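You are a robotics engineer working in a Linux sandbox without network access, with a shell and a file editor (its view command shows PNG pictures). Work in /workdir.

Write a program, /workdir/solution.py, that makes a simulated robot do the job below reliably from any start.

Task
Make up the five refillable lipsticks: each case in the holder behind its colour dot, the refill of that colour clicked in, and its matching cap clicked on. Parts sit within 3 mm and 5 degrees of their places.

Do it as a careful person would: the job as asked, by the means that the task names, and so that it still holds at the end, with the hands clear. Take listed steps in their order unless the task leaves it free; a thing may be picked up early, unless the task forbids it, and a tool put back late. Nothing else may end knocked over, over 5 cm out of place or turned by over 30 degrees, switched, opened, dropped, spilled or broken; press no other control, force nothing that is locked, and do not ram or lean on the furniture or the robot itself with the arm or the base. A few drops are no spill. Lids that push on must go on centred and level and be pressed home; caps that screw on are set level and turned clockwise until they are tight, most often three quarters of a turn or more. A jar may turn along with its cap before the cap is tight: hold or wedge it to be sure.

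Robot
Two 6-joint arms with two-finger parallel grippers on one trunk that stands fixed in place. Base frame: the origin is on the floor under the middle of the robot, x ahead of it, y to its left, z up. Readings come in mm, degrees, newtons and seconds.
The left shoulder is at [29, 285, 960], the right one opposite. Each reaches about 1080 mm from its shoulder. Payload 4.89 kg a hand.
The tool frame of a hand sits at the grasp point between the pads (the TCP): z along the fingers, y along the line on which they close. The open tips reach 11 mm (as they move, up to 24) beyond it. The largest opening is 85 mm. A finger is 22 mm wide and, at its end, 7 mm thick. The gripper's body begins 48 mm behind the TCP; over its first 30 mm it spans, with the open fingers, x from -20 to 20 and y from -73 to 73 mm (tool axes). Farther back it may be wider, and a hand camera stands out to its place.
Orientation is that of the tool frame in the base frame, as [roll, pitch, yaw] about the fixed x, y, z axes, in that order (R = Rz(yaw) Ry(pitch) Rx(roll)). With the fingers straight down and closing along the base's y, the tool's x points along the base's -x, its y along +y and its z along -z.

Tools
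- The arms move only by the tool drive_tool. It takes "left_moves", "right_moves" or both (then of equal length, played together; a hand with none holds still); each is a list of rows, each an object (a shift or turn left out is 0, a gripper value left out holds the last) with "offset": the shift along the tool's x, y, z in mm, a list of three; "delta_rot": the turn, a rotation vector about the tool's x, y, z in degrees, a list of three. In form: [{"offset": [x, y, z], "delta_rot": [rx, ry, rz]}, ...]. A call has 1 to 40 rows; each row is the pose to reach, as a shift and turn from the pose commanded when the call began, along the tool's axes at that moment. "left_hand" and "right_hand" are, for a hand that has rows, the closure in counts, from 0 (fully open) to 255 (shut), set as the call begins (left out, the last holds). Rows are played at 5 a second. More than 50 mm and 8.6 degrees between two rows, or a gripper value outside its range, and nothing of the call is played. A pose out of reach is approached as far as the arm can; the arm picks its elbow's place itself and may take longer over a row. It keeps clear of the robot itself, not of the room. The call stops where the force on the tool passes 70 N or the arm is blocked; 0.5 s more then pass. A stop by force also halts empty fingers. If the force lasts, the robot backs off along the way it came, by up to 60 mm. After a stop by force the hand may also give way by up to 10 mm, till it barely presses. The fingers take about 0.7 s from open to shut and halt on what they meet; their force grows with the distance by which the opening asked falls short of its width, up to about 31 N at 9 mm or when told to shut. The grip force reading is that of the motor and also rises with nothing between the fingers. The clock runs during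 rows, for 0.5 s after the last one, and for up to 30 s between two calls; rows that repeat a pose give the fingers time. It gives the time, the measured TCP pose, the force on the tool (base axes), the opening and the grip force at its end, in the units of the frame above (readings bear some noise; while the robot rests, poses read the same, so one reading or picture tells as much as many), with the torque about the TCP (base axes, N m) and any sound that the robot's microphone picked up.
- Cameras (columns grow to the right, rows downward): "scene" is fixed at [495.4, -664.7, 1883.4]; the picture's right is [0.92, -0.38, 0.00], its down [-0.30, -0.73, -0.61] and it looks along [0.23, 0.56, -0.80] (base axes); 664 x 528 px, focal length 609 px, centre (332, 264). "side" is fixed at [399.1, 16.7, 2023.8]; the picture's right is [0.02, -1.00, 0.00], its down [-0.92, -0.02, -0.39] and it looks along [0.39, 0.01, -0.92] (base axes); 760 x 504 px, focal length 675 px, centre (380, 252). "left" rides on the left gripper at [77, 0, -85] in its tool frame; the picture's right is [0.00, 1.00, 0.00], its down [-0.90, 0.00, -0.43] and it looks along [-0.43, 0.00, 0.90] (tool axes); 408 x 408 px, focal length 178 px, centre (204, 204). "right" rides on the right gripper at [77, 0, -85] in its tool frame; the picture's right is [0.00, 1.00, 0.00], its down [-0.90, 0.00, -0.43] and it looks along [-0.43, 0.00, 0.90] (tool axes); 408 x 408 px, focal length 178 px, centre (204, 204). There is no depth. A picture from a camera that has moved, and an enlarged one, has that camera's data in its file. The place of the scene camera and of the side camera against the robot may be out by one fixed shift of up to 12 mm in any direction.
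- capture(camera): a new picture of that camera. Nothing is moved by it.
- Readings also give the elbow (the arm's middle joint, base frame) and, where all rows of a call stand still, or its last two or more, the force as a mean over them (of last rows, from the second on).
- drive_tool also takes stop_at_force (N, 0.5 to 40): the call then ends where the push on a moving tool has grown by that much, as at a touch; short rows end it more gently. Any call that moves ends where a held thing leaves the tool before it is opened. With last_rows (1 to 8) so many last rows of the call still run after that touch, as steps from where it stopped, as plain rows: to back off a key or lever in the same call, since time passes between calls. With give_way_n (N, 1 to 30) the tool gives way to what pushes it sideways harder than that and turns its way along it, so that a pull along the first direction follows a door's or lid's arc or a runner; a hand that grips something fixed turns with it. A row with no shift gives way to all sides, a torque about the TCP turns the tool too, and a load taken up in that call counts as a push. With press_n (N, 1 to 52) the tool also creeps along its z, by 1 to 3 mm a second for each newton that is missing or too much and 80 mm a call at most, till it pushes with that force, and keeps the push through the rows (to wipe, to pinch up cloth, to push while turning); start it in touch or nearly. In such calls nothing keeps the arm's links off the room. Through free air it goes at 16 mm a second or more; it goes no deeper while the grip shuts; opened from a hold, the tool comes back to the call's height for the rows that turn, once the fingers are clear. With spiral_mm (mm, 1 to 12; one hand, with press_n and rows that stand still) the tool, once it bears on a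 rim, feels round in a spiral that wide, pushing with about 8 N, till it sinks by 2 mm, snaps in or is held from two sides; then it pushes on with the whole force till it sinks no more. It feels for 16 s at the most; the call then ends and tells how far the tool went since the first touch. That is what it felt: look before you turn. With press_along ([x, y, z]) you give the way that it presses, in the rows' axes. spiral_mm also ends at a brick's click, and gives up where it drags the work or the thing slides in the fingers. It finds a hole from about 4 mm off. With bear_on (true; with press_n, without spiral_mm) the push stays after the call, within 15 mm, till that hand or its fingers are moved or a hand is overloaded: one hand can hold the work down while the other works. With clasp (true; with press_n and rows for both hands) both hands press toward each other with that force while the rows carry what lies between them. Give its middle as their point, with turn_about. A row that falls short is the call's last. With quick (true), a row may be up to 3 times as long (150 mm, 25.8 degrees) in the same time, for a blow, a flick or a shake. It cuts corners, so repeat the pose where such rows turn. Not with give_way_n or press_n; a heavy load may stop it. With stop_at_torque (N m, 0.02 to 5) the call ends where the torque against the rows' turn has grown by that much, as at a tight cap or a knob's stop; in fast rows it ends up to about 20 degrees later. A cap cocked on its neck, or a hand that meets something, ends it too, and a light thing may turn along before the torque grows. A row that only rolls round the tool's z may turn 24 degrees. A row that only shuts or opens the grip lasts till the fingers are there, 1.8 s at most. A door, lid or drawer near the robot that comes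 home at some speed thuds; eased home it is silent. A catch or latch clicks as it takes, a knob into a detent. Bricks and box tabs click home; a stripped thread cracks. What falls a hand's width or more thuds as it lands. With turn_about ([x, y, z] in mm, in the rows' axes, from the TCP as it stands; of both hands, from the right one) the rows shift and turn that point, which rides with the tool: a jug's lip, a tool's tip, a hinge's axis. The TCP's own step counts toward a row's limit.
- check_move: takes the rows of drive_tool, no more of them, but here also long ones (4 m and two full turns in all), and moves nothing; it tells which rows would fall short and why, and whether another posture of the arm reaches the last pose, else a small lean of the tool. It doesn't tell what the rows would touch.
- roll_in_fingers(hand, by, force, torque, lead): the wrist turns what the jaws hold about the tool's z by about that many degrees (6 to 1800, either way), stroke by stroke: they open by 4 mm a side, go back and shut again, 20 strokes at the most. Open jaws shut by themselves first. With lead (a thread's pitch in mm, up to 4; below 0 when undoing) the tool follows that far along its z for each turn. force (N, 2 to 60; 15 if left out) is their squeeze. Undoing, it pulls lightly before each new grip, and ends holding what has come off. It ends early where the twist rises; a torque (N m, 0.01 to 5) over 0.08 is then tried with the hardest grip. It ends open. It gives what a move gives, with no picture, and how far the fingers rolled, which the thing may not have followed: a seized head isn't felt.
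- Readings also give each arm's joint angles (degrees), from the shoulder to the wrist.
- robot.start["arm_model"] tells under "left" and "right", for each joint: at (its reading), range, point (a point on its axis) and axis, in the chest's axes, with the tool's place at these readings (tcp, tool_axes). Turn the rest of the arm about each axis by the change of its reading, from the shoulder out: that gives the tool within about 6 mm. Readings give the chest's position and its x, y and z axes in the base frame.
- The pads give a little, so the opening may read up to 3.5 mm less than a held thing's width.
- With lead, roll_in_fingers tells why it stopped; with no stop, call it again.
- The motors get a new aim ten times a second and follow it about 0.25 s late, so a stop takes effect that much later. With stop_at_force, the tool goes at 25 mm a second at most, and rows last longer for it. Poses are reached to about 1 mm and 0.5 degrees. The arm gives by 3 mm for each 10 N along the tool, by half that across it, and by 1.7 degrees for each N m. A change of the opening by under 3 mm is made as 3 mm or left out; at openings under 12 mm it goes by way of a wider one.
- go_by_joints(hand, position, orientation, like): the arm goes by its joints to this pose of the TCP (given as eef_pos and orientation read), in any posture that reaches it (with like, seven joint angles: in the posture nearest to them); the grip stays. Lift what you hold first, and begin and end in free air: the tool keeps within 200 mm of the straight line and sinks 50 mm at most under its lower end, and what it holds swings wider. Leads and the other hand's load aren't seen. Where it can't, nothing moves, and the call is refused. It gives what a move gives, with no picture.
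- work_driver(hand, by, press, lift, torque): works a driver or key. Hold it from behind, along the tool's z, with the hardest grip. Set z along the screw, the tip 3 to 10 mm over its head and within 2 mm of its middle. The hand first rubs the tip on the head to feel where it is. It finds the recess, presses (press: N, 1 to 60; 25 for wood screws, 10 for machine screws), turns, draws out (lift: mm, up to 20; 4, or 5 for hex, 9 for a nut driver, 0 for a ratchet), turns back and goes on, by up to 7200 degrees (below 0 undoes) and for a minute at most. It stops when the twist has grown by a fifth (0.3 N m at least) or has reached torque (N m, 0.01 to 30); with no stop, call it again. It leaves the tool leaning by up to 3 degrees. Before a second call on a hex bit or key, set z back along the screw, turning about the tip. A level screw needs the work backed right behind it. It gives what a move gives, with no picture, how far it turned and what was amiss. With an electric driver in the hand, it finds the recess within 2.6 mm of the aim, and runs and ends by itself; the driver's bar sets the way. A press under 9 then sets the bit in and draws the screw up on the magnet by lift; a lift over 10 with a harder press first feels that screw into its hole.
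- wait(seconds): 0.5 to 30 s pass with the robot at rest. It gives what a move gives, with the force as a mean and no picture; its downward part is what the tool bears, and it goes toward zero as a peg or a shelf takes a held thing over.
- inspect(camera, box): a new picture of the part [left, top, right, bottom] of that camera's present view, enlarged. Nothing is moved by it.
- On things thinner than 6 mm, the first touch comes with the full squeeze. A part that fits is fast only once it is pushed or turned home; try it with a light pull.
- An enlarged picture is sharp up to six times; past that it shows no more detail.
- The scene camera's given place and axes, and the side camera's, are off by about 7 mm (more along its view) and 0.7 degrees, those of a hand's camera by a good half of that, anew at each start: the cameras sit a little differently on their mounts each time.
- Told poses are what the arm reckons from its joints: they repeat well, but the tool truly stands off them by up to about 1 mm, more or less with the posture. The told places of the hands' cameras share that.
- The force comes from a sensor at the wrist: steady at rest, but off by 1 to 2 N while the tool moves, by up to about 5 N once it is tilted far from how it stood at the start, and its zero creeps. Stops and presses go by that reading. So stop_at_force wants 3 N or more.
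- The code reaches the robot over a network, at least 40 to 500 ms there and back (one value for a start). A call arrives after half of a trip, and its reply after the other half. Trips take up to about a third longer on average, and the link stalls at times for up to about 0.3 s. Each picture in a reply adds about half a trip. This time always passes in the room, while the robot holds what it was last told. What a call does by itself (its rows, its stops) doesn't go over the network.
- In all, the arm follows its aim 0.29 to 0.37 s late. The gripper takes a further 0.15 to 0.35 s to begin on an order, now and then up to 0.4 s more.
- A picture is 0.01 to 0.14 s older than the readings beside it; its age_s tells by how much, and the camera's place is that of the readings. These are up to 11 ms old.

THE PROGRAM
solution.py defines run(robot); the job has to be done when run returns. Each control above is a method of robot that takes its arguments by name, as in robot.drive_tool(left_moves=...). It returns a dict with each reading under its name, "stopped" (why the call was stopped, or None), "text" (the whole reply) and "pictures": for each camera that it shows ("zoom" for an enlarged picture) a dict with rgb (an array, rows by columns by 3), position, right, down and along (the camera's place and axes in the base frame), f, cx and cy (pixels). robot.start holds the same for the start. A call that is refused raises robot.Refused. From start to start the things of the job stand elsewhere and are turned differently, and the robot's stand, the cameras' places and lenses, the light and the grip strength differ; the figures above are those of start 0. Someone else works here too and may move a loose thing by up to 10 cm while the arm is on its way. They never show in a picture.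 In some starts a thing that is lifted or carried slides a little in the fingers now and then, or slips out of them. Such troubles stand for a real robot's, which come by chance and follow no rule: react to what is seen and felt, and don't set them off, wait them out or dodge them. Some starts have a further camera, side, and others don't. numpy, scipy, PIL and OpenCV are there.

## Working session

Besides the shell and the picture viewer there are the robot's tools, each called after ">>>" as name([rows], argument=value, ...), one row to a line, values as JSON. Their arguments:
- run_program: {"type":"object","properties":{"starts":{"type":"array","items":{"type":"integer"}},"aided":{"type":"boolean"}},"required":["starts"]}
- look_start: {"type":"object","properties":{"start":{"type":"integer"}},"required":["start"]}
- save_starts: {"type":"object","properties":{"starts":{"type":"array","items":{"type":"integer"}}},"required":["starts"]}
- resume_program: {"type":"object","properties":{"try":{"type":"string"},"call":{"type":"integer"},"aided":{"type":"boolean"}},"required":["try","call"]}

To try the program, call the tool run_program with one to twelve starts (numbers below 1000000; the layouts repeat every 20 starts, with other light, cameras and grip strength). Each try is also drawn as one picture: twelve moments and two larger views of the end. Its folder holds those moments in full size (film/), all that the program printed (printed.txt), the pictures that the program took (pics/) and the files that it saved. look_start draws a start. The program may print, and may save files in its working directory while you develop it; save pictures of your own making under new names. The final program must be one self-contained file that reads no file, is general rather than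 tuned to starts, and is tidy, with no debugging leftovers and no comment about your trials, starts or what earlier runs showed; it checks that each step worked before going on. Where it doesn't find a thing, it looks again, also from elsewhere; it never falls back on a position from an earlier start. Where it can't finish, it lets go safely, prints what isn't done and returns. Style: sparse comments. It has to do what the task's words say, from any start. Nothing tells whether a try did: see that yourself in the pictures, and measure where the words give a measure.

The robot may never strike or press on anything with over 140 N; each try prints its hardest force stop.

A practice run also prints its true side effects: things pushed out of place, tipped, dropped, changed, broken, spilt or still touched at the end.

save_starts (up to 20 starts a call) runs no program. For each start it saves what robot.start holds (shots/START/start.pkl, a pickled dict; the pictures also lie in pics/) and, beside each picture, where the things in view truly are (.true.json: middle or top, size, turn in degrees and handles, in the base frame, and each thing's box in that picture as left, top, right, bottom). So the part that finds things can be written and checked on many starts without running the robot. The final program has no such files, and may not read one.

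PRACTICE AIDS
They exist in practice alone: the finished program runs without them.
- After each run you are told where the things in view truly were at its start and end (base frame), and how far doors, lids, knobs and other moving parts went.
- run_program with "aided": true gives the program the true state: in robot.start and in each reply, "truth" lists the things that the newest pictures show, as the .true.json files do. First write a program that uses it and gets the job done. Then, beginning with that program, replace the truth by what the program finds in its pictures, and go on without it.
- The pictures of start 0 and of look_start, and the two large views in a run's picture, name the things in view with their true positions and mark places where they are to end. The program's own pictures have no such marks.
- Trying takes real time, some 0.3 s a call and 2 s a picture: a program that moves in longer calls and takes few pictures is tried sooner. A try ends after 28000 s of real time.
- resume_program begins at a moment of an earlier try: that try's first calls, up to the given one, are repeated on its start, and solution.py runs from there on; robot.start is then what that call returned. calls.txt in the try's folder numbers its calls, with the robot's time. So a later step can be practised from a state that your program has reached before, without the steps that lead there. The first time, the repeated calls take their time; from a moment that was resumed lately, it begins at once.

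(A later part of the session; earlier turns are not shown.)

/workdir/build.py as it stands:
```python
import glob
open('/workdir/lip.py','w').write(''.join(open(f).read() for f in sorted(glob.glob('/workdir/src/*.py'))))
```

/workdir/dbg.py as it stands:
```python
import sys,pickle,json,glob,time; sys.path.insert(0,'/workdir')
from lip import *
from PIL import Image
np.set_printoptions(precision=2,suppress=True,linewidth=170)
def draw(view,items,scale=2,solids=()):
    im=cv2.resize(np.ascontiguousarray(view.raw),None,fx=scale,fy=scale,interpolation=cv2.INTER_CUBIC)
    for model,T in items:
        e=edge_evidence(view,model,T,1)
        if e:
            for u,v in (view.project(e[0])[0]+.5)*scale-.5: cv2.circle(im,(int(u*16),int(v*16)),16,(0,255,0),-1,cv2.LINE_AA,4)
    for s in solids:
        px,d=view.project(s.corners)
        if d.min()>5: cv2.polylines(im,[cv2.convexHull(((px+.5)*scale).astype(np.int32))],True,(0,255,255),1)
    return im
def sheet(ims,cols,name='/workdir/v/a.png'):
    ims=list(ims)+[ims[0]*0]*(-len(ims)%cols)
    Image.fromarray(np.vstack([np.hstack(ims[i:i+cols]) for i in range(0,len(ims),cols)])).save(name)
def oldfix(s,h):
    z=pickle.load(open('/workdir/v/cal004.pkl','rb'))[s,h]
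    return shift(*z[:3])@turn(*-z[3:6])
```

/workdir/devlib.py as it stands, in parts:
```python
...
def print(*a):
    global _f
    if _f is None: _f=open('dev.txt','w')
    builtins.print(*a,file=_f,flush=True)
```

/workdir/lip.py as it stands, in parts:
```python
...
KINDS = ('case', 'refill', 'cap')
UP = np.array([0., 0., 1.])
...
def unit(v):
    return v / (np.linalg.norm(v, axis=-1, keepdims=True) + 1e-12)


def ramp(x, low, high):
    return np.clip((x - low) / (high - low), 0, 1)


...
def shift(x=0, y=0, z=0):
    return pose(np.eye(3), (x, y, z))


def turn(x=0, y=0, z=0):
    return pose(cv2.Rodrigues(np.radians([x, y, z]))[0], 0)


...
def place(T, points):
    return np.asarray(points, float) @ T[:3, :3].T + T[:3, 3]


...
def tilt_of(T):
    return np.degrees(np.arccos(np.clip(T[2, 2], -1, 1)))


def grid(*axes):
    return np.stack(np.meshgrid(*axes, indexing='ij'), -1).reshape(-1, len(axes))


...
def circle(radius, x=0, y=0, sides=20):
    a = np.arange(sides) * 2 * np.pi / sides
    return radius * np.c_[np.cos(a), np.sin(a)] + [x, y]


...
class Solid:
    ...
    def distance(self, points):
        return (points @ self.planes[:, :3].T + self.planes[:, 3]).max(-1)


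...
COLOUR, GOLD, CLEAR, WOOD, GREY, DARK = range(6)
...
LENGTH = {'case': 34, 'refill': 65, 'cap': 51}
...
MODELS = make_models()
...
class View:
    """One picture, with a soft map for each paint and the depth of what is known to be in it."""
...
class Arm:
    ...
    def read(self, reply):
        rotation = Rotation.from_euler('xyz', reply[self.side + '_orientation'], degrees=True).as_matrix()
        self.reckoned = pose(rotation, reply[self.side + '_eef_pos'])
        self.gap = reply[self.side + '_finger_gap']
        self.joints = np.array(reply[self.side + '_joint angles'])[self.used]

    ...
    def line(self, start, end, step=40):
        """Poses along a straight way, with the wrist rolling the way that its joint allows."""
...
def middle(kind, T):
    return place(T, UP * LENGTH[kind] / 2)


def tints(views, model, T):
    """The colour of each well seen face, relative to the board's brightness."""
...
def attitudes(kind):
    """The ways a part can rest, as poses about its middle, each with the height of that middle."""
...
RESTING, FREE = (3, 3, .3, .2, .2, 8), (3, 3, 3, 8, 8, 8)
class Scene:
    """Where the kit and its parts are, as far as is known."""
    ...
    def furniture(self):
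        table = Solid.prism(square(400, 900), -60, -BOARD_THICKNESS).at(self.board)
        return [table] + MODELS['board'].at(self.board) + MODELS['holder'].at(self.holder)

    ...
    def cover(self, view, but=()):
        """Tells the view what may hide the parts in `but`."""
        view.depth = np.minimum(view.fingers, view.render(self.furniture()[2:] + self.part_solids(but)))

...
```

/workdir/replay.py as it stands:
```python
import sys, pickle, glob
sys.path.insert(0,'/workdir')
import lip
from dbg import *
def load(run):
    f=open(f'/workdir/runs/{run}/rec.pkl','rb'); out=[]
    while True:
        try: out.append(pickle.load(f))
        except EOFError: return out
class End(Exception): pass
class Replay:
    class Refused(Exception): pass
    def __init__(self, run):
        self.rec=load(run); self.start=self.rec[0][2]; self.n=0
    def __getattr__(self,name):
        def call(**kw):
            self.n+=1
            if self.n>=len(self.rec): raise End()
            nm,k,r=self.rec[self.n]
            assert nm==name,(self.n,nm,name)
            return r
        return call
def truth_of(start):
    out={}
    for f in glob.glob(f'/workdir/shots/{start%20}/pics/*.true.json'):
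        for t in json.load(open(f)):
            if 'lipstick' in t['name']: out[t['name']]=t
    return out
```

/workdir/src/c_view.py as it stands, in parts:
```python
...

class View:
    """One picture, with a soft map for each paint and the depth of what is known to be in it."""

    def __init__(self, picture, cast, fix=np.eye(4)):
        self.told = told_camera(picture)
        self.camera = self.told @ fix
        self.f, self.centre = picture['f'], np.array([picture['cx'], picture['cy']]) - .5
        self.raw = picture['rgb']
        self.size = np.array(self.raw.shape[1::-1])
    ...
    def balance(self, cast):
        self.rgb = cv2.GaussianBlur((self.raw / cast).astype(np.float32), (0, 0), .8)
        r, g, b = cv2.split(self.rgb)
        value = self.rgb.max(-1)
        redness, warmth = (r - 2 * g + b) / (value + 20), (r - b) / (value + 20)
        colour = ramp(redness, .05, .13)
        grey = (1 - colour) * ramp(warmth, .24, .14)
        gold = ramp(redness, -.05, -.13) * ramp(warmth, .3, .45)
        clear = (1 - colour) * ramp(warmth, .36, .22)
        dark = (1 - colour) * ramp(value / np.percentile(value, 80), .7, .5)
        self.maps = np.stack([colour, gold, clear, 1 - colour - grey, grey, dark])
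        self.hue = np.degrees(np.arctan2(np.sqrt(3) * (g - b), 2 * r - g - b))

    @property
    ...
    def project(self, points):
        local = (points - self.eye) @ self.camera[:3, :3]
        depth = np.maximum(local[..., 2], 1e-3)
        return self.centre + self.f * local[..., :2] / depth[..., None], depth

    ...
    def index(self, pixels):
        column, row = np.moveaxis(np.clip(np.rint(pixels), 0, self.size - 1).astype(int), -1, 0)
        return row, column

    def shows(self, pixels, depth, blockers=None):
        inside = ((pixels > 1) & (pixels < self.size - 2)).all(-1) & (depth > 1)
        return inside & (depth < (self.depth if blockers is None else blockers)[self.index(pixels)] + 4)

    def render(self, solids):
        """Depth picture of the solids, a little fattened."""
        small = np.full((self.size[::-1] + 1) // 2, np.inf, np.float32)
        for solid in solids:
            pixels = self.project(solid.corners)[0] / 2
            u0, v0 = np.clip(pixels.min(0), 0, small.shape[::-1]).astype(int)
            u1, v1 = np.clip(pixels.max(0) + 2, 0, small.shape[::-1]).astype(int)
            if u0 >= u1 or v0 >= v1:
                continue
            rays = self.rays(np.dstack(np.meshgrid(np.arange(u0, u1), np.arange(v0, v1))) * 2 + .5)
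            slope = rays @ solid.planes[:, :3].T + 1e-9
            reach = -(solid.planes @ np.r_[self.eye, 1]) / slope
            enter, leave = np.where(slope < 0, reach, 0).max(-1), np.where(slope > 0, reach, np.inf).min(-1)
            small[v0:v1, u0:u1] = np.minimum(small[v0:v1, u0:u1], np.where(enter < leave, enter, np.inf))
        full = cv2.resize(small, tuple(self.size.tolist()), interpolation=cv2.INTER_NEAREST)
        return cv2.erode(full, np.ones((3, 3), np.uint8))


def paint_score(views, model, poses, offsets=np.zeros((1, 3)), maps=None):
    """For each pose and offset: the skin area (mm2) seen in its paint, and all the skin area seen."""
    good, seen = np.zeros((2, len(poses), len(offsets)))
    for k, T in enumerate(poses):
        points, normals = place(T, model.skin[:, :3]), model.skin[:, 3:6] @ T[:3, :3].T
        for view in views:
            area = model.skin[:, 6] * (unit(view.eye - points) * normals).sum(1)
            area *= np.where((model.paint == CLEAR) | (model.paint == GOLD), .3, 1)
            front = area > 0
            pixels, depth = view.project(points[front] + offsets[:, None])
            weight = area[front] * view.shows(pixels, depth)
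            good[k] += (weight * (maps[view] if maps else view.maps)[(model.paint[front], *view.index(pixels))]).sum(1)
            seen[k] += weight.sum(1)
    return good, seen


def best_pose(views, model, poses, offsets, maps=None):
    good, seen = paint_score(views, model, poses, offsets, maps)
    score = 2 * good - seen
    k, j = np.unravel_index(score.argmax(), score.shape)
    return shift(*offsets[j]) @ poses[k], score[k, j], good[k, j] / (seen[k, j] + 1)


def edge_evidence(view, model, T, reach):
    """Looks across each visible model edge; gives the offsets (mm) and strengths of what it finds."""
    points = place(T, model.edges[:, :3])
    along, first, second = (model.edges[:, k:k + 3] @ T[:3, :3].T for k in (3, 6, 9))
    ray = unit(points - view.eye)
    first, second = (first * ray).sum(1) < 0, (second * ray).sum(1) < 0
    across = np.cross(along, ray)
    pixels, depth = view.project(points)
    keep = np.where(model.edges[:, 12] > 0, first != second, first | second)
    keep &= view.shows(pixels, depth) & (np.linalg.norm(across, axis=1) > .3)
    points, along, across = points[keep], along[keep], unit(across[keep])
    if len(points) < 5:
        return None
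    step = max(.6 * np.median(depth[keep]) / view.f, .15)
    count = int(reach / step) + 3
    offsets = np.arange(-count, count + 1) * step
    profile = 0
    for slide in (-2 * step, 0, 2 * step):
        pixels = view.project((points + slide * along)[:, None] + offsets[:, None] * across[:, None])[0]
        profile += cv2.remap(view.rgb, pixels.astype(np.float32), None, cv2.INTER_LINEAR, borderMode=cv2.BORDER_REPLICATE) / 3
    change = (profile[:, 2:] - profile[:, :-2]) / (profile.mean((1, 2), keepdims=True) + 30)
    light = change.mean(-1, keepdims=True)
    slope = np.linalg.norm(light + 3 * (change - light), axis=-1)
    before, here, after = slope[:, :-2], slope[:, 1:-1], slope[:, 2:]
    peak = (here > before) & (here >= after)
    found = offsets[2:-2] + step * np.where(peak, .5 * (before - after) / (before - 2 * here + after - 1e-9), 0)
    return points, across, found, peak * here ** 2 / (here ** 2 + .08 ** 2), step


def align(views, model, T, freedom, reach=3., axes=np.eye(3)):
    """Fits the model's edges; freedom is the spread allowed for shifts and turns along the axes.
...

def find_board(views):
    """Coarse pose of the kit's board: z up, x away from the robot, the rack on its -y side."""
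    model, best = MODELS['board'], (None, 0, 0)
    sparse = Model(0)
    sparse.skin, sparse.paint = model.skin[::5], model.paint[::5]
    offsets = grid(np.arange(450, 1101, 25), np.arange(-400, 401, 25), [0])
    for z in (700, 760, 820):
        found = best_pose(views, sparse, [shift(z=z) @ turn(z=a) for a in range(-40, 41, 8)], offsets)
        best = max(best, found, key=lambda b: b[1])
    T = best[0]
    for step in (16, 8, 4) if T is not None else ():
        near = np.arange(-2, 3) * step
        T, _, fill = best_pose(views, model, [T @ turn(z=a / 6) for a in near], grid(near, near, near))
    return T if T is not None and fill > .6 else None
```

View /workdir/v/a.png

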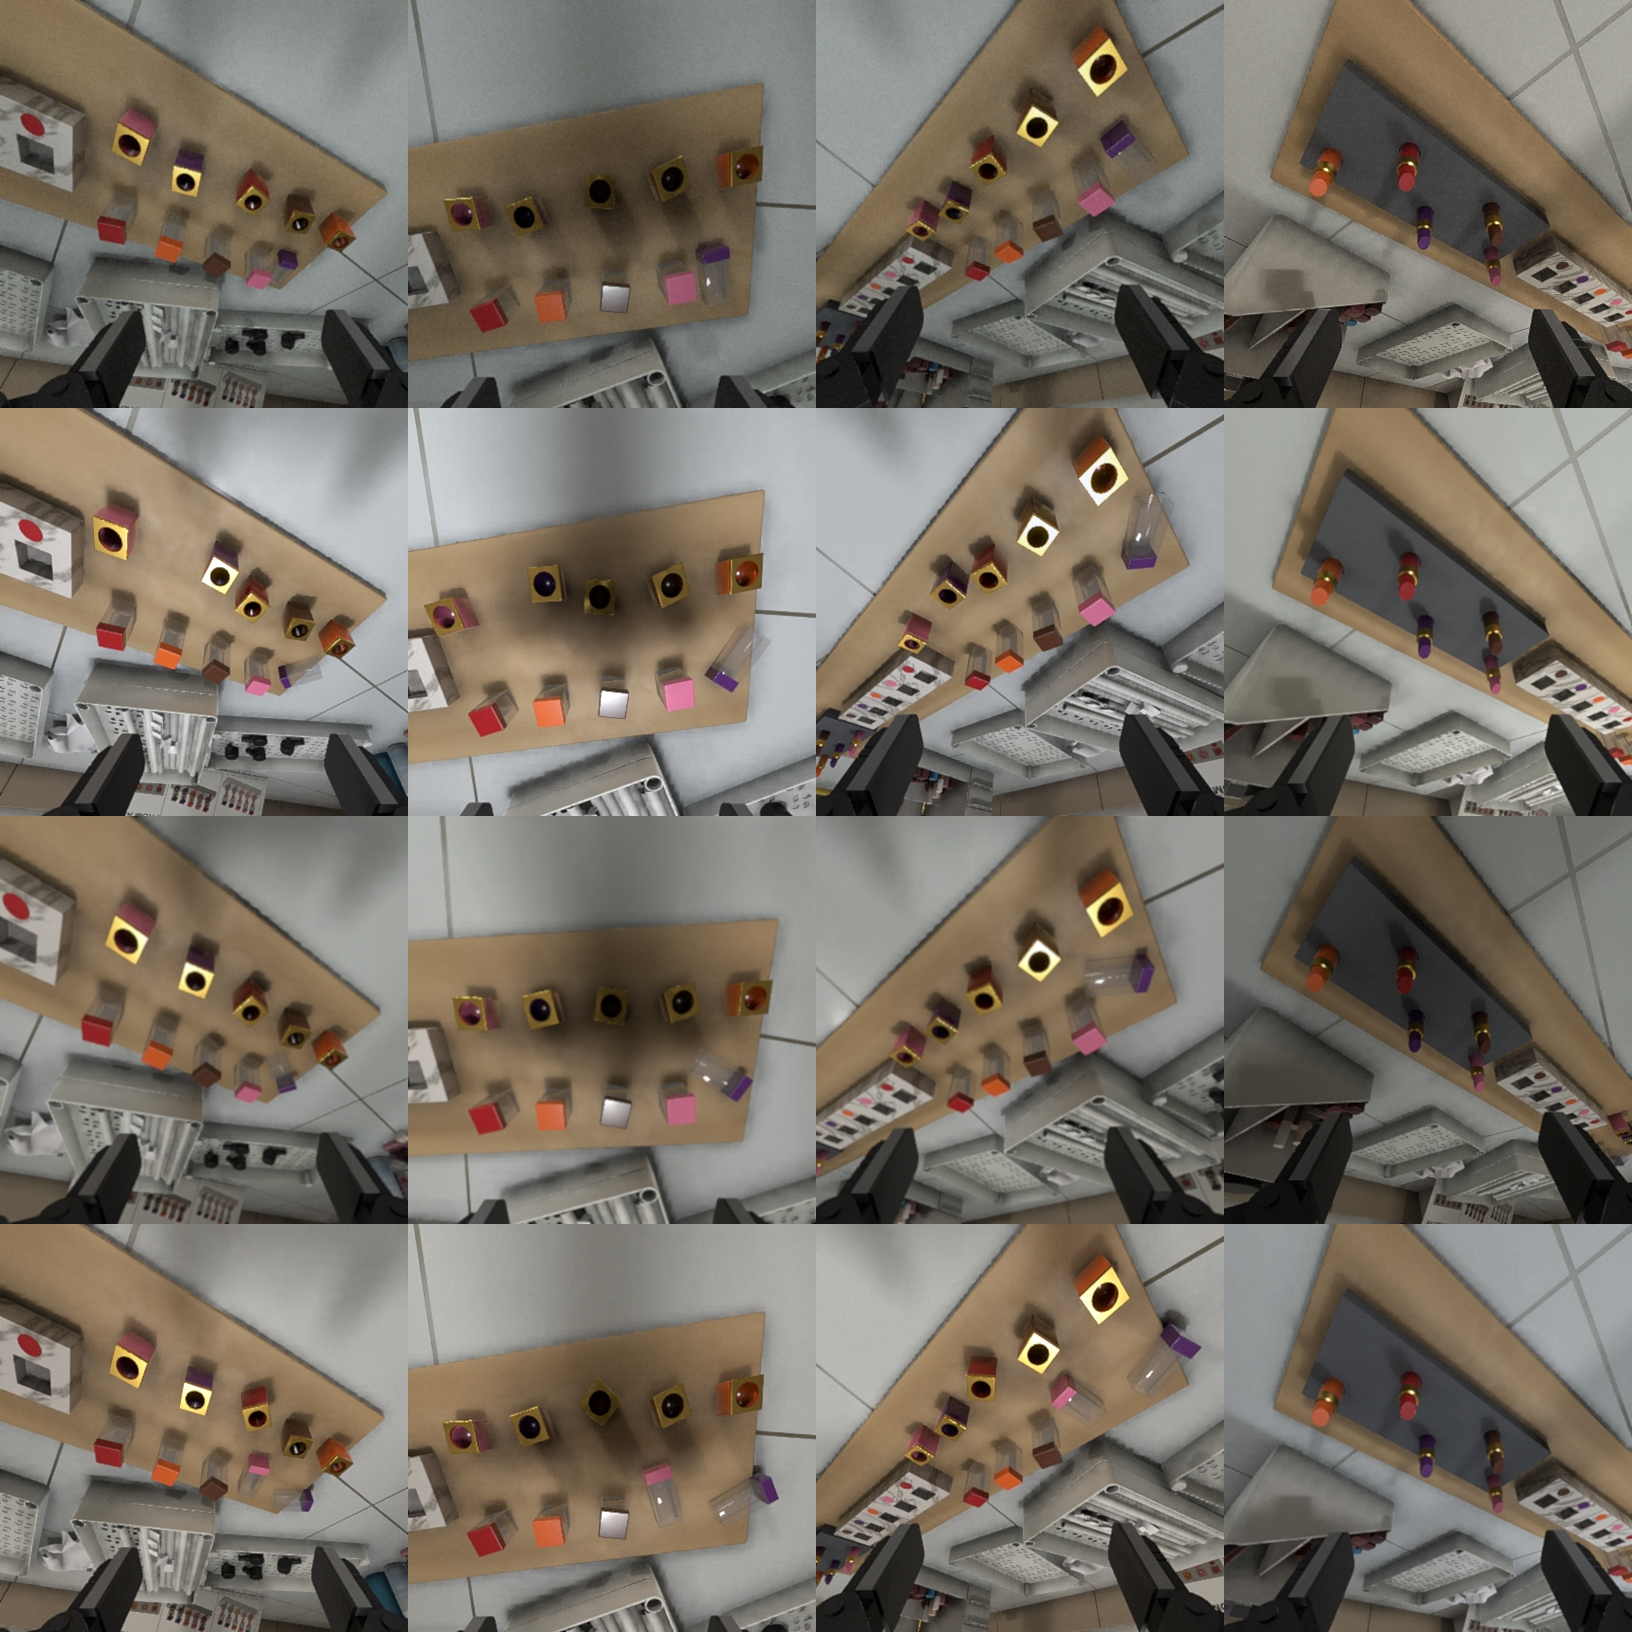

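```bash
cd /workdir && cat > sv.py <<'E'
from replay import *
data=pickle.load(open('/workdir/v/surveys.pkl','rb'))
def mkview(d,cast):
    c=d['camera']
    v=lip.View(dict(right=c[:3,0],down=c[:3,1],along=c[:3,2],position=c[:3,3],f=d['f'],cx=d['centre'][0]+.5,cy=d['centre'][1]+.5,rgb=d['raw']),cast)
    v.fingers=v.depth=d['fingers']; v.tool=d['tool']
    return v
def scene_of(st):
    D=data[st]; s=lip.Scene(D['holder']@shift(z=-27)); s.holder=D['holder']
    return s,[[mkview(d,D['casts'][1-g]) for d in D['views'][g]] for g in (0,1)]
def true_pose(t):
    kind=t['name'].split()[-1]
    if t['tilt']<45: R=turn(z=t['yaw'])
    else: R=turn(z=t['yaw'])@turn(x=90)
    return kind,shift(*t['centre'])@R@shift(z=-LENGTH[kind]/2)
E
python3 - <<'E'
from sv import *
ims=[]
for st in (129,135,10):
    s,G=scene_of(st)
    items=[]
    for t in truth_of(st).values():
        if t['name'].split()[-1] in KINDS:
            k,T=true_pose(t); items.append((MODELS[k],shift(-1,-1,-1)@T))
    for v in G[1][1:]:
        ims.append(draw(v,items,1))
        ims.append((np.dstack([v.maps[COLOUR],v.maps[GOLD],v.maps[CLEAR]*.5])*255).astype(np.uint8))
sheet(ims,4)
E
```

```text
Traceback (most recent call last):
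  File "<stdin>", line 6, in <module>
  File "/workdir/replay.py", line 27, in truth_of
    if 'lipstick' in t['name']: out[t['name']]=t
                     ~^^^^^^^^
TypeError: string indices must be integers, not 'str'
```

View /workdir/v/a.png

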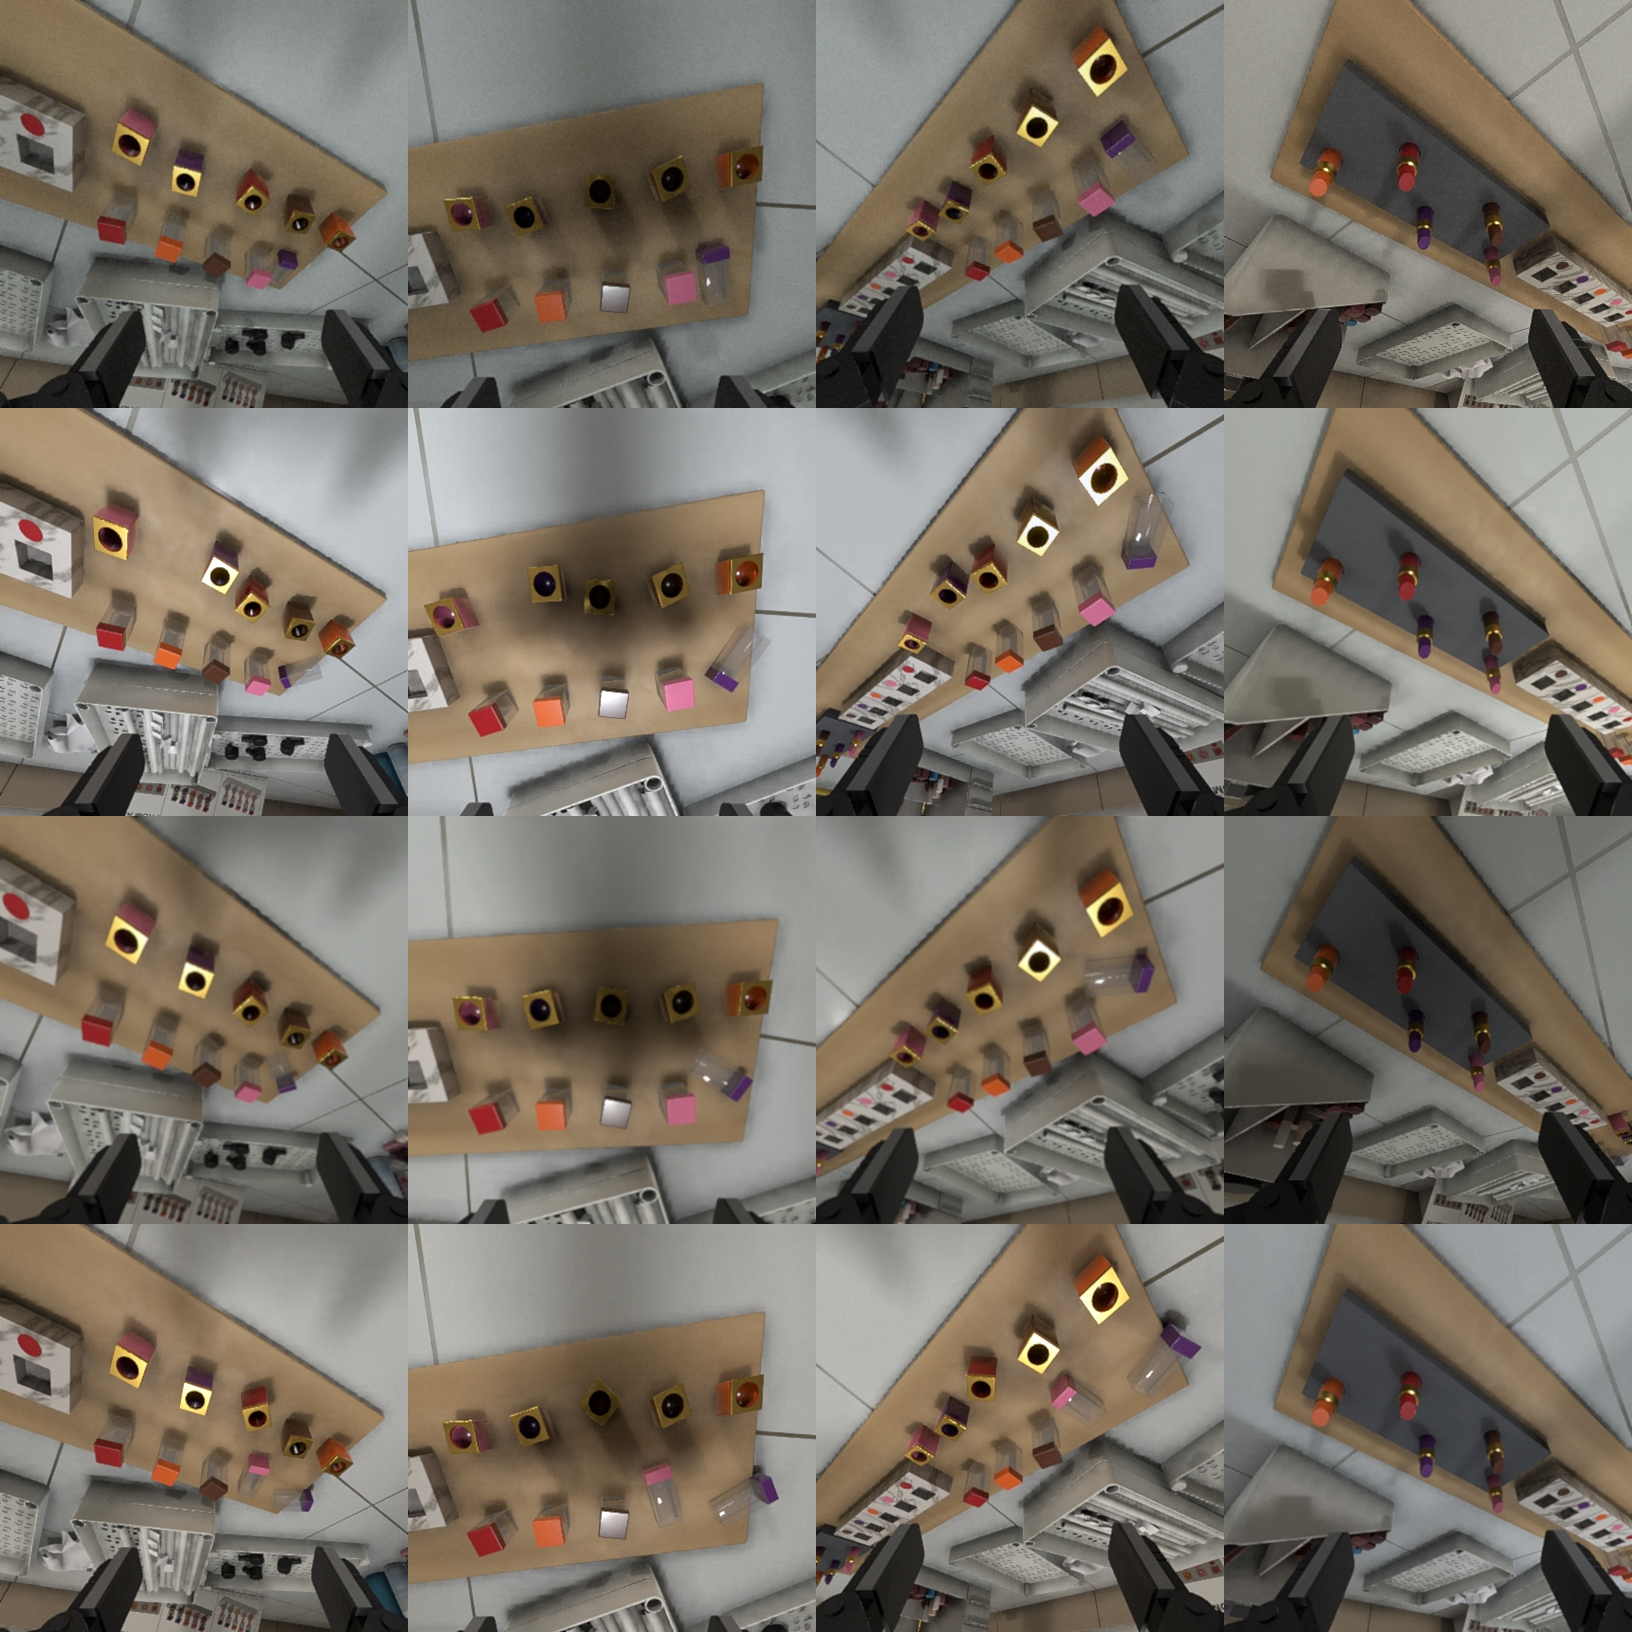

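```bash
cd /workdir && sed -i "s/for t in json.load(open(f)):/for t in json.load(open(f))['things']:/" replay.py && python3 - <<'E'
import re
s=open('src/c_view.py').read()
s=s.replace("""        self.hue = np.degrees(np.arctan2(np.sqrt(3) * (g - b), 2 * r - g - b))
""","")
s=s.replace('''def paint_score(views, model, poses, offsets=np.zeros((1, 3)), maps=None):''','''def paint_score(views, model, poses, offsets=np.zeros((1, 3))):''')
s=s.replace("(maps[view] if maps else view.maps)","view.maps")
s=s.replace('''def best_pose(views, model, poses, offsets, maps=None):
    good, seen = paint_score(views, model, poses, offsets, maps)''','''def best_pose(views, model, poses, offsets):
    good, seen = paint_score(views, model, poses, offsets)''')
s=s.replace('''    change = (profile[:, 2:] - profile[:, :-2]) / (profile.mean((1, 2), keepdims=True) + 30)
    light = change.mean(-1, keepdims=True)
    slope = np.linalg.norm(light + 3 * (change - light), axis=-1)
''','''    slope = np.linalg.norm(vivid(profile[:, 2:] - profile[:, :-2]), axis=-1) / (profile.mean((1, 2))[:, None] + 30)
''')
s=s.replace('''class View:''','''def vivid(rgb):
    light = rgb.mean(-1, keepdims=True)
    return light + 3 * (rgb - light)


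class View:''')
s=s.replace('''    def render(self, solids):''','''    def lines(self, directions, tolerance):
        """For each direction in space, how clearly an edge of that direction passes near each pixel."""
        du, dv = (cv2.Sobel(vivid(self.rgb), -1, *order, scale=.2) for order in ((1, 0), (0, 1)))
        uu, uv, vv = (du * du).sum(-1), (du * dv).sum(-1), (dv * dv).sum(-1)
        angle = np.arctan2(2 * uv, uu - vv) / 2
        slope = np.sqrt(np.hypot(2 * uv, uu - vv)) / (cv2.blur(self.rgb.mean(-1), (7, 7)) + 30)
        strength = slope ** 2 / (slope ** 2 + .1 ** 2) * (slope > .9 * cv2.dilate(slope, np.ones((3, 3), np.uint8)))
        rays = unit(self.rays(np.dstack(np.meshgrid(*map(np.arange, self.size)))))
        normals = unit(np.cross(rays, np.dstack([-np.sin(angle), np.cos(angle)]) @ self.camera[:3, :2].T))
        askew = np.abs(normals @ directions.T) / np.sqrt(1.001 - (rays @ directions.T) ** 2)
        found = (strength[..., None] * ramp(askew, .42, .22)).astype(np.float32)
        width = 2 * max(round(tolerance) - 1, 0) + 1
        return cv2.GaussianBlur(cv2.dilate(found, np.ones((width, width), np.uint8)), (0, 0), tolerance / 2)

    def render(self, solids):''')
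s=s.replace('''def find_board(views):''','''class Sweep:
    """Edges and colour from all the views, gathered on level planes, to try a pose at every spot of an area."""

    STEP, RIM = 2, 18
    DIRECTIONS = np.vstack([np.c_[circle(1, sides=16)[:8], np.zeros(8)], UP])

    def __init__(self, views, centre, radius):
        self.count = int(2 * radius / self.STEP)
        axis = (np.arange(self.count + 2 * self.RIM) - self.RIM) * self.STEP - radius
        self.spots = np.dstack(np.meshgrid(axis + centre[0], axis + centre[1], 0, indexing='ij')).astype(np.float32)
        self.layers, self.maps = {}, {}
        for view in views:
            lines = view.lines(self.DIRECTIONS, 1.5 * view.f / np.linalg.norm(view.eye - centre))
            self.maps[view] = np.dstack([lines - .25, view.maps[COLOUR] - .4]).astype(np.float32)

    def layer(self, level):
        if level not in self.layers:
            total = 0
            for view, maps in self.maps.items():
                pixels, depth = view.project(self.spots + UP * 3 * level)
                total = total + maps[view.index(pixels)] * view.shows(pixels, depth)[..., None]
            self.layers[level] = np.moveaxis(total, -1, 0).copy()
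        return self.layers[level]

    def inner(self, plane, i=0, j=0):
        return plane[self.RIM + i:self.RIM + i + self.count, self.RIM + j:self.RIM + j + self.count]

    def score(self, model, T):
        edges, skin = model.edges[::2], model.skin[model.paint == COLOUR][::2]
        first, second = edges[:, 6:9] @ T[2, :3], edges[:, 9:12] @ T[2, :3]
        weights = np.where(edges[:, 12] > 0, .2 * (np.abs(first) < .5), .5 + .5 * np.clip(np.maximum(first, second), 0, 1))
        weights = np.r_[weights, .4 + .4 * skin[:, 3:6] @ T[2, :3]]
        channels = np.r_[np.abs(edges[:, 3:6] @ T[:3, :3].T @ self.DIRECTIONS.T).argmax(1), np.full(len(skin), -1)]
        spots = np.rint(place(T, np.vstack([edges[:, :3], skin[:, :3]])) / [self.STEP, self.STEP, 3]).astype(int)
        total = np.zeros((self.count, self.count), np.float32)
        for (i, j, level), channel, weight in zip(spots, channels, weights):
            if weight > .1:
                total += self.inner(self.layer(level)[channel], i, j) * np.float32(weight)
        return total

    def peaks(self, model, poses, allowed, most):
        """The best fitting of the poses, shifted to where they fit."""
        scores = np.array([self.score(model, T) for T in poses])
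        best = scores.max(0) * allowed
        i, j = np.nonzero((best > 0) & (best == cv2.dilate(best, np.ones((9, 9), np.uint8))))
        return [(best[a, b], shift(*self.inner(self.spots)[a, b]) @ poses[scores[:, a, b].argmax()])
                for a, b in sorted(zip(i, j), key=lambda at: -best[at])[:most]]


def find_board(views):''')
open('src/c_view.py','w').write(s)
E
python3 build.py; cat > t1.py <<'E'
from sv import *
def floors(s,spots):
    top=np.full(spots.shape[:2],s.table)
    for so in s.furniture()[1:]:
        top=np.where(so.distance(spots+so.middle*UP)<0,np.maximum(top,so.corners[:,2].max()),top)
    return top
for st in map(int,sys.argv[1:]):
    s,G=scene_of(st); tr=[(t['name'],*true_pose(t)) for t in truth_of(st).values() if t['name'].split()[-1] in KINDS]
    for g,y in ((0,-265),(1,265)):
        t0=time.time()
        for v in G[g]: s.cover(v)
        sw=Sweep(G[g],place(s.board,(0,y,20)),170)
        fl=floors(s,sw.inner(sw.spots))
        out=[]
        for kind in KINDS:
            for a,(h,poses) in enumerate(attitudes(kind)):
                for f in np.unique(fl):
                    ok=fl==f
                    if kind=='refill' and a==0 and abs(f-s.board[2,3]-18)<1: f=s.board[2,3]
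                    for sc,T in sw.peaks(MODELS[kind],[shift(z=f+h)@T for T in poses],ok,7): out.append((sc,kind,a,T))
        print(st,g,time.time()-t0)
        for sc,kind,a,T in sorted(out,key=lambda o:-o[0])[:22]:
            T2,sup=align(G[g],MODELS[kind],T,RESTING)
            _,_,fill=best_pose(G[g],MODELS[kind],[T2],np.zeros((1,3)))
            m=[n for n,k,U in tr if k==kind and np.linalg.norm(middle(k,U)-middle(k,T2))<4]
            print(f'{sc:6.1f} {kind:6} {a} {middle(kind,T).round()} {sup:.2f} {fill:.2f}',m)
E
python3 t1.py 10
```

```text
10 0 1.4771735668182373
  43.6 refill 0 [ 837. -424.  800.] 0.70 0.96 ['red lipstick refill']
  40.9 refill 0 [ 879. -280.  800.] 0.67 0.95 ['pink lipstick refill']
  40.9 refill 0 [ 881. -472.  800.] 0.67 0.95 ['orange lipstick refill']
  40.7 refill 0 [ 881. -376.  800.] 0.61 0.94 ['purple lipstick refill']
  13.8 case   2 [ 747. -208.  770.] 0.42 0.00 []
  11.1 cap    2 [ 749. -222.  770.] 0.35 0.94 []
   6.5 cap    2 [ 735. -208.  770.] 0.41 0.99 []
   5.6 refill 0 [ 837. -328.  800.] 0.58 0.65 ['brown lipstick refill']
   4.9 case   2 [ 729. -216.  770.] 0.48 0.00 []
   4.7 refill 1 [ 879. -280.  794.] 0.24 0.47 []
   4.6 cap    0 [ 749. -208.  784.] 0.37 0.99 []
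   4.2 refill 1 [ 867. -292.  794.] 0.21 0.45 []
   3.7 cap    1 [ 749. -208.  784.] 0.36 0.31 []
   3.4 refill 1 [ 891. -266.  794.] 0.31 0.51 []
   2.2 refill 1 [ 749. -208.  767.] 0.34 0.00 []
   2.1 case   0 [ 749. -208.  776.] 0.36 0.00 []
   2.0 cap    0 [ 733. -222.  784.] 0.46 0.98 []
   1.8 cap    2 [ 721. -214.  770.] 0.52 0.94 []
   1.7 case   1 [ 735. -212.  776.] 0.55 0.00 []
   1.1 cap    1 [ 735. -208.  784.] 0.64 0.01 []
   0.9 refill 1 [ 711. -210.  767.] 0.71 0.00 []
   0.9 case   0 [ 733. -208.  776.] 0.76 0.00 []
10 1 1.2949388027191162
  50.4 cap    0 [898.  48. 793.] 0.66 0.90 ['red lipstick cap']
  48.6 case   0 [818.  48. 785.] 0.61 0.86 ['pink lipstick case']
  43.1 cap    0 [896. 264. 793.] 0.63 0.92 ['purple lipstick cap']
  42.5 cap    0 [896. 156. 793.] 0.66 0.77 ['brown lipstick cap']
  36.5 case   0 [816. 264. 785.] 0.65 0.81 ['orange lipstick case']
  35.1 case   0 [838. 150. 785.] 0.69 0.82 ['red lipstick case']
  29.8 refill 1 [920. 254. 776.] 0.24 0.68 []
  28.6 case   0 [818. 102. 785.] 0.69 0.71 ['purple lipstick case']
  28.0 cap    2 [902. 222. 779.] 0.55 0.75 ['pink lipstick cap']
  27.4 case   1 [818.  48. 785.] 0.59 0.58 ['pink lipstick case']
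  24.1 cap    2 [912. 106. 779.] 0.51 0.75 ['orange lipstick cap']
  22.9 case   1 [816. 264. 785.] 0.69 0.55 ['orange lipstick case']
  21.8 case   2 [910. 226. 779.] 0.39 0.64 []
  15.8 case   1 [906.  38. 785.] 0.33 0.46 []
  14.3 refill 1 [936. 122. 776.] 0.29 0.54 []
  13.6 case   2 [922. 104. 779.] 0.38 0.59 []
  13.6 case   1 [836. 150. 785.] 0.64 0.48 ['red lipstick case']
  12.5 case   2 [910.  32. 779.] 0.30 0.47 []
  11.6 cap    1 [896. 156. 793.] 0.59 0.35 ['brown lipstick cap']
  10.5 case   2 [818.  44. 779.] 0.33 0.56 []
  10.3 refill 1 [902. 224. 776.] 0.23 0.51 []
   9.9 refill 1 [936. 216. 776.] 0.20 0.54 []
```

```bash
cd /workdir && cat > t2.py <<'E'
from sv import *
import matplotlib; matplotlib.use('Agg'); import matplotlib.pyplot as plt
S={}
for st in data:
    s,G=scene_of(st)
    tr=[(t['name'].split()[0],*true_pose(t)) for t in truth_of(st).values() if t['name'].split()[-1] in KINDS]
    for c,k,T in tr: s.parts[k,c].pose=shift(*(s.holder[:3,3]-np.r_[np.round((s.holder[0,3]-7)/50)*50+7,np.round((s.holder[1,3]+10)/50)*50-10,795.8]))@T
    for c,k,T in tr:
        p=s.parts[k,c]; vs=G[0 if k=='refill' else 1]
        for v in vs: s.cover(v,[p])
        T,sup=align(vs,p.model,p.pose,RESTING)
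        if sup<.45: print(st,p,sup,tilt_of(T))
        S.setdefault((k,c),[]).append(tints(vs,p.model,T))
    for c,d in zip(PALETTE,data[st]['dots']): S.setdefault(('dot',c),[]).append(d)
pickle.dump(S,open('v/tints.pkl','wb'))
fig,ax=plt.subplots(2,4,figsize=(18,9))
for j,k in enumerate(KINDS+('dot',)):
    for c in PALETTE:
        x=np.vstack(S[k,c]); ax[0,j].scatter(x[:,1]/x[:,0],x[:,2]/x[:,0],c=c,s=10); ax[1,j].scatter(x[:,1]/x[:,0],x[:,0],c=c,s=10)
    ax[0,j].plot([.83],[.63],'k+'); ax[0,j].plot([0,1],[0,0],'k:');ax[0,j].plot([.46,1],[0,1.08],'k--'); ax[0,j].set_title(k); ax[0,j].grid(); ax[1,j].grid()
plt.tight_layout(); plt.savefig('v/b.png',dpi=80)
E
python3 t2.py
```

```text
Traceback (most recent call last):
  File "/workdir/t2.py", line 2, in <module>
    import matplotlib; matplotlib.use('Agg'); import matplotlib.pyplot as plt
    ^^^^^^^^^^^^^^^^^
ModuleNotFoundError: No module named 'matplotlib'
```

```bash
cd /workdir && python3 - <<'E'
s=open('t2.py').read()
s=s.replace("import matplotlib; matplotlib.use('Agg'); import matplotlib.pyplot as plt\n","")
s=s[:s.index('fig,ax')]+'''
COL=dict(red=(255,0,0),pink=(255,130,200),orange=(255,160,0),purple=(120,0,200),brown=(110,70,30))
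ims=[]
for row in (0,1):
  for k in KINDS+('dot',):
    im=np.full((380,380,3),255,np.uint8)
    for a in np.arange(0,2,.2): cv2.line(im,(int(a*300),0),(int(a*300),380),(220,)*3); cv2.line(im,(0,int(379-a*240)),(380,int(379-a*240)),(220,)*3)
    for c in PALETTE:
        x=np.vstack(S[k,c])
        for p in x: cv2.circle(im,(int(300*p[1]/p[0]),int(379-240*(p[2]/p[0] if row==0 else p[0]))),2,COL[c],-1)
    cv2.putText(im,k,(5,15),0,.5,(0,0,0)); cv2.drawMarker(im,(250,int(379-240*(.63 if row==0 else 1.2))),(0,0,0))
    ims.append(im)
sheet(ims,4,'v/b.png')
'''
open('t2.py','w').write(s)
E
python3 t2.py
```

```text
10 pink cap 0.13681400196709984 90.00412747267448
10 orange cap 0.11749030591173505 90.00410235099183
120 purple cap 0.19586129505597993 89.98426592283327
123 purple cap 0.08597008098592065 89.99590080873762
126 purple cap 0.15724683928743038 90.0228664721354
129 pink cap 0.13728630812353732 90.02361122862719
129 purple cap 0.13995932963387747 90.01376508297086
134 pink cap 0.07154578790998739 89.99678012167615
135 red cap 0.138471287455712 89.99142874606105
135 orange cap 0.20595403585417413 89.9935874790206
135 purple cap 0.11740393109179659 89.99773637774607
137 brown cap 0.23744378396598967 90.02243642991178
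139 pink cap 0.4215558945491161 90.00445094605514
139 purple cap 0.12190333865605353 90.00755630136862
```

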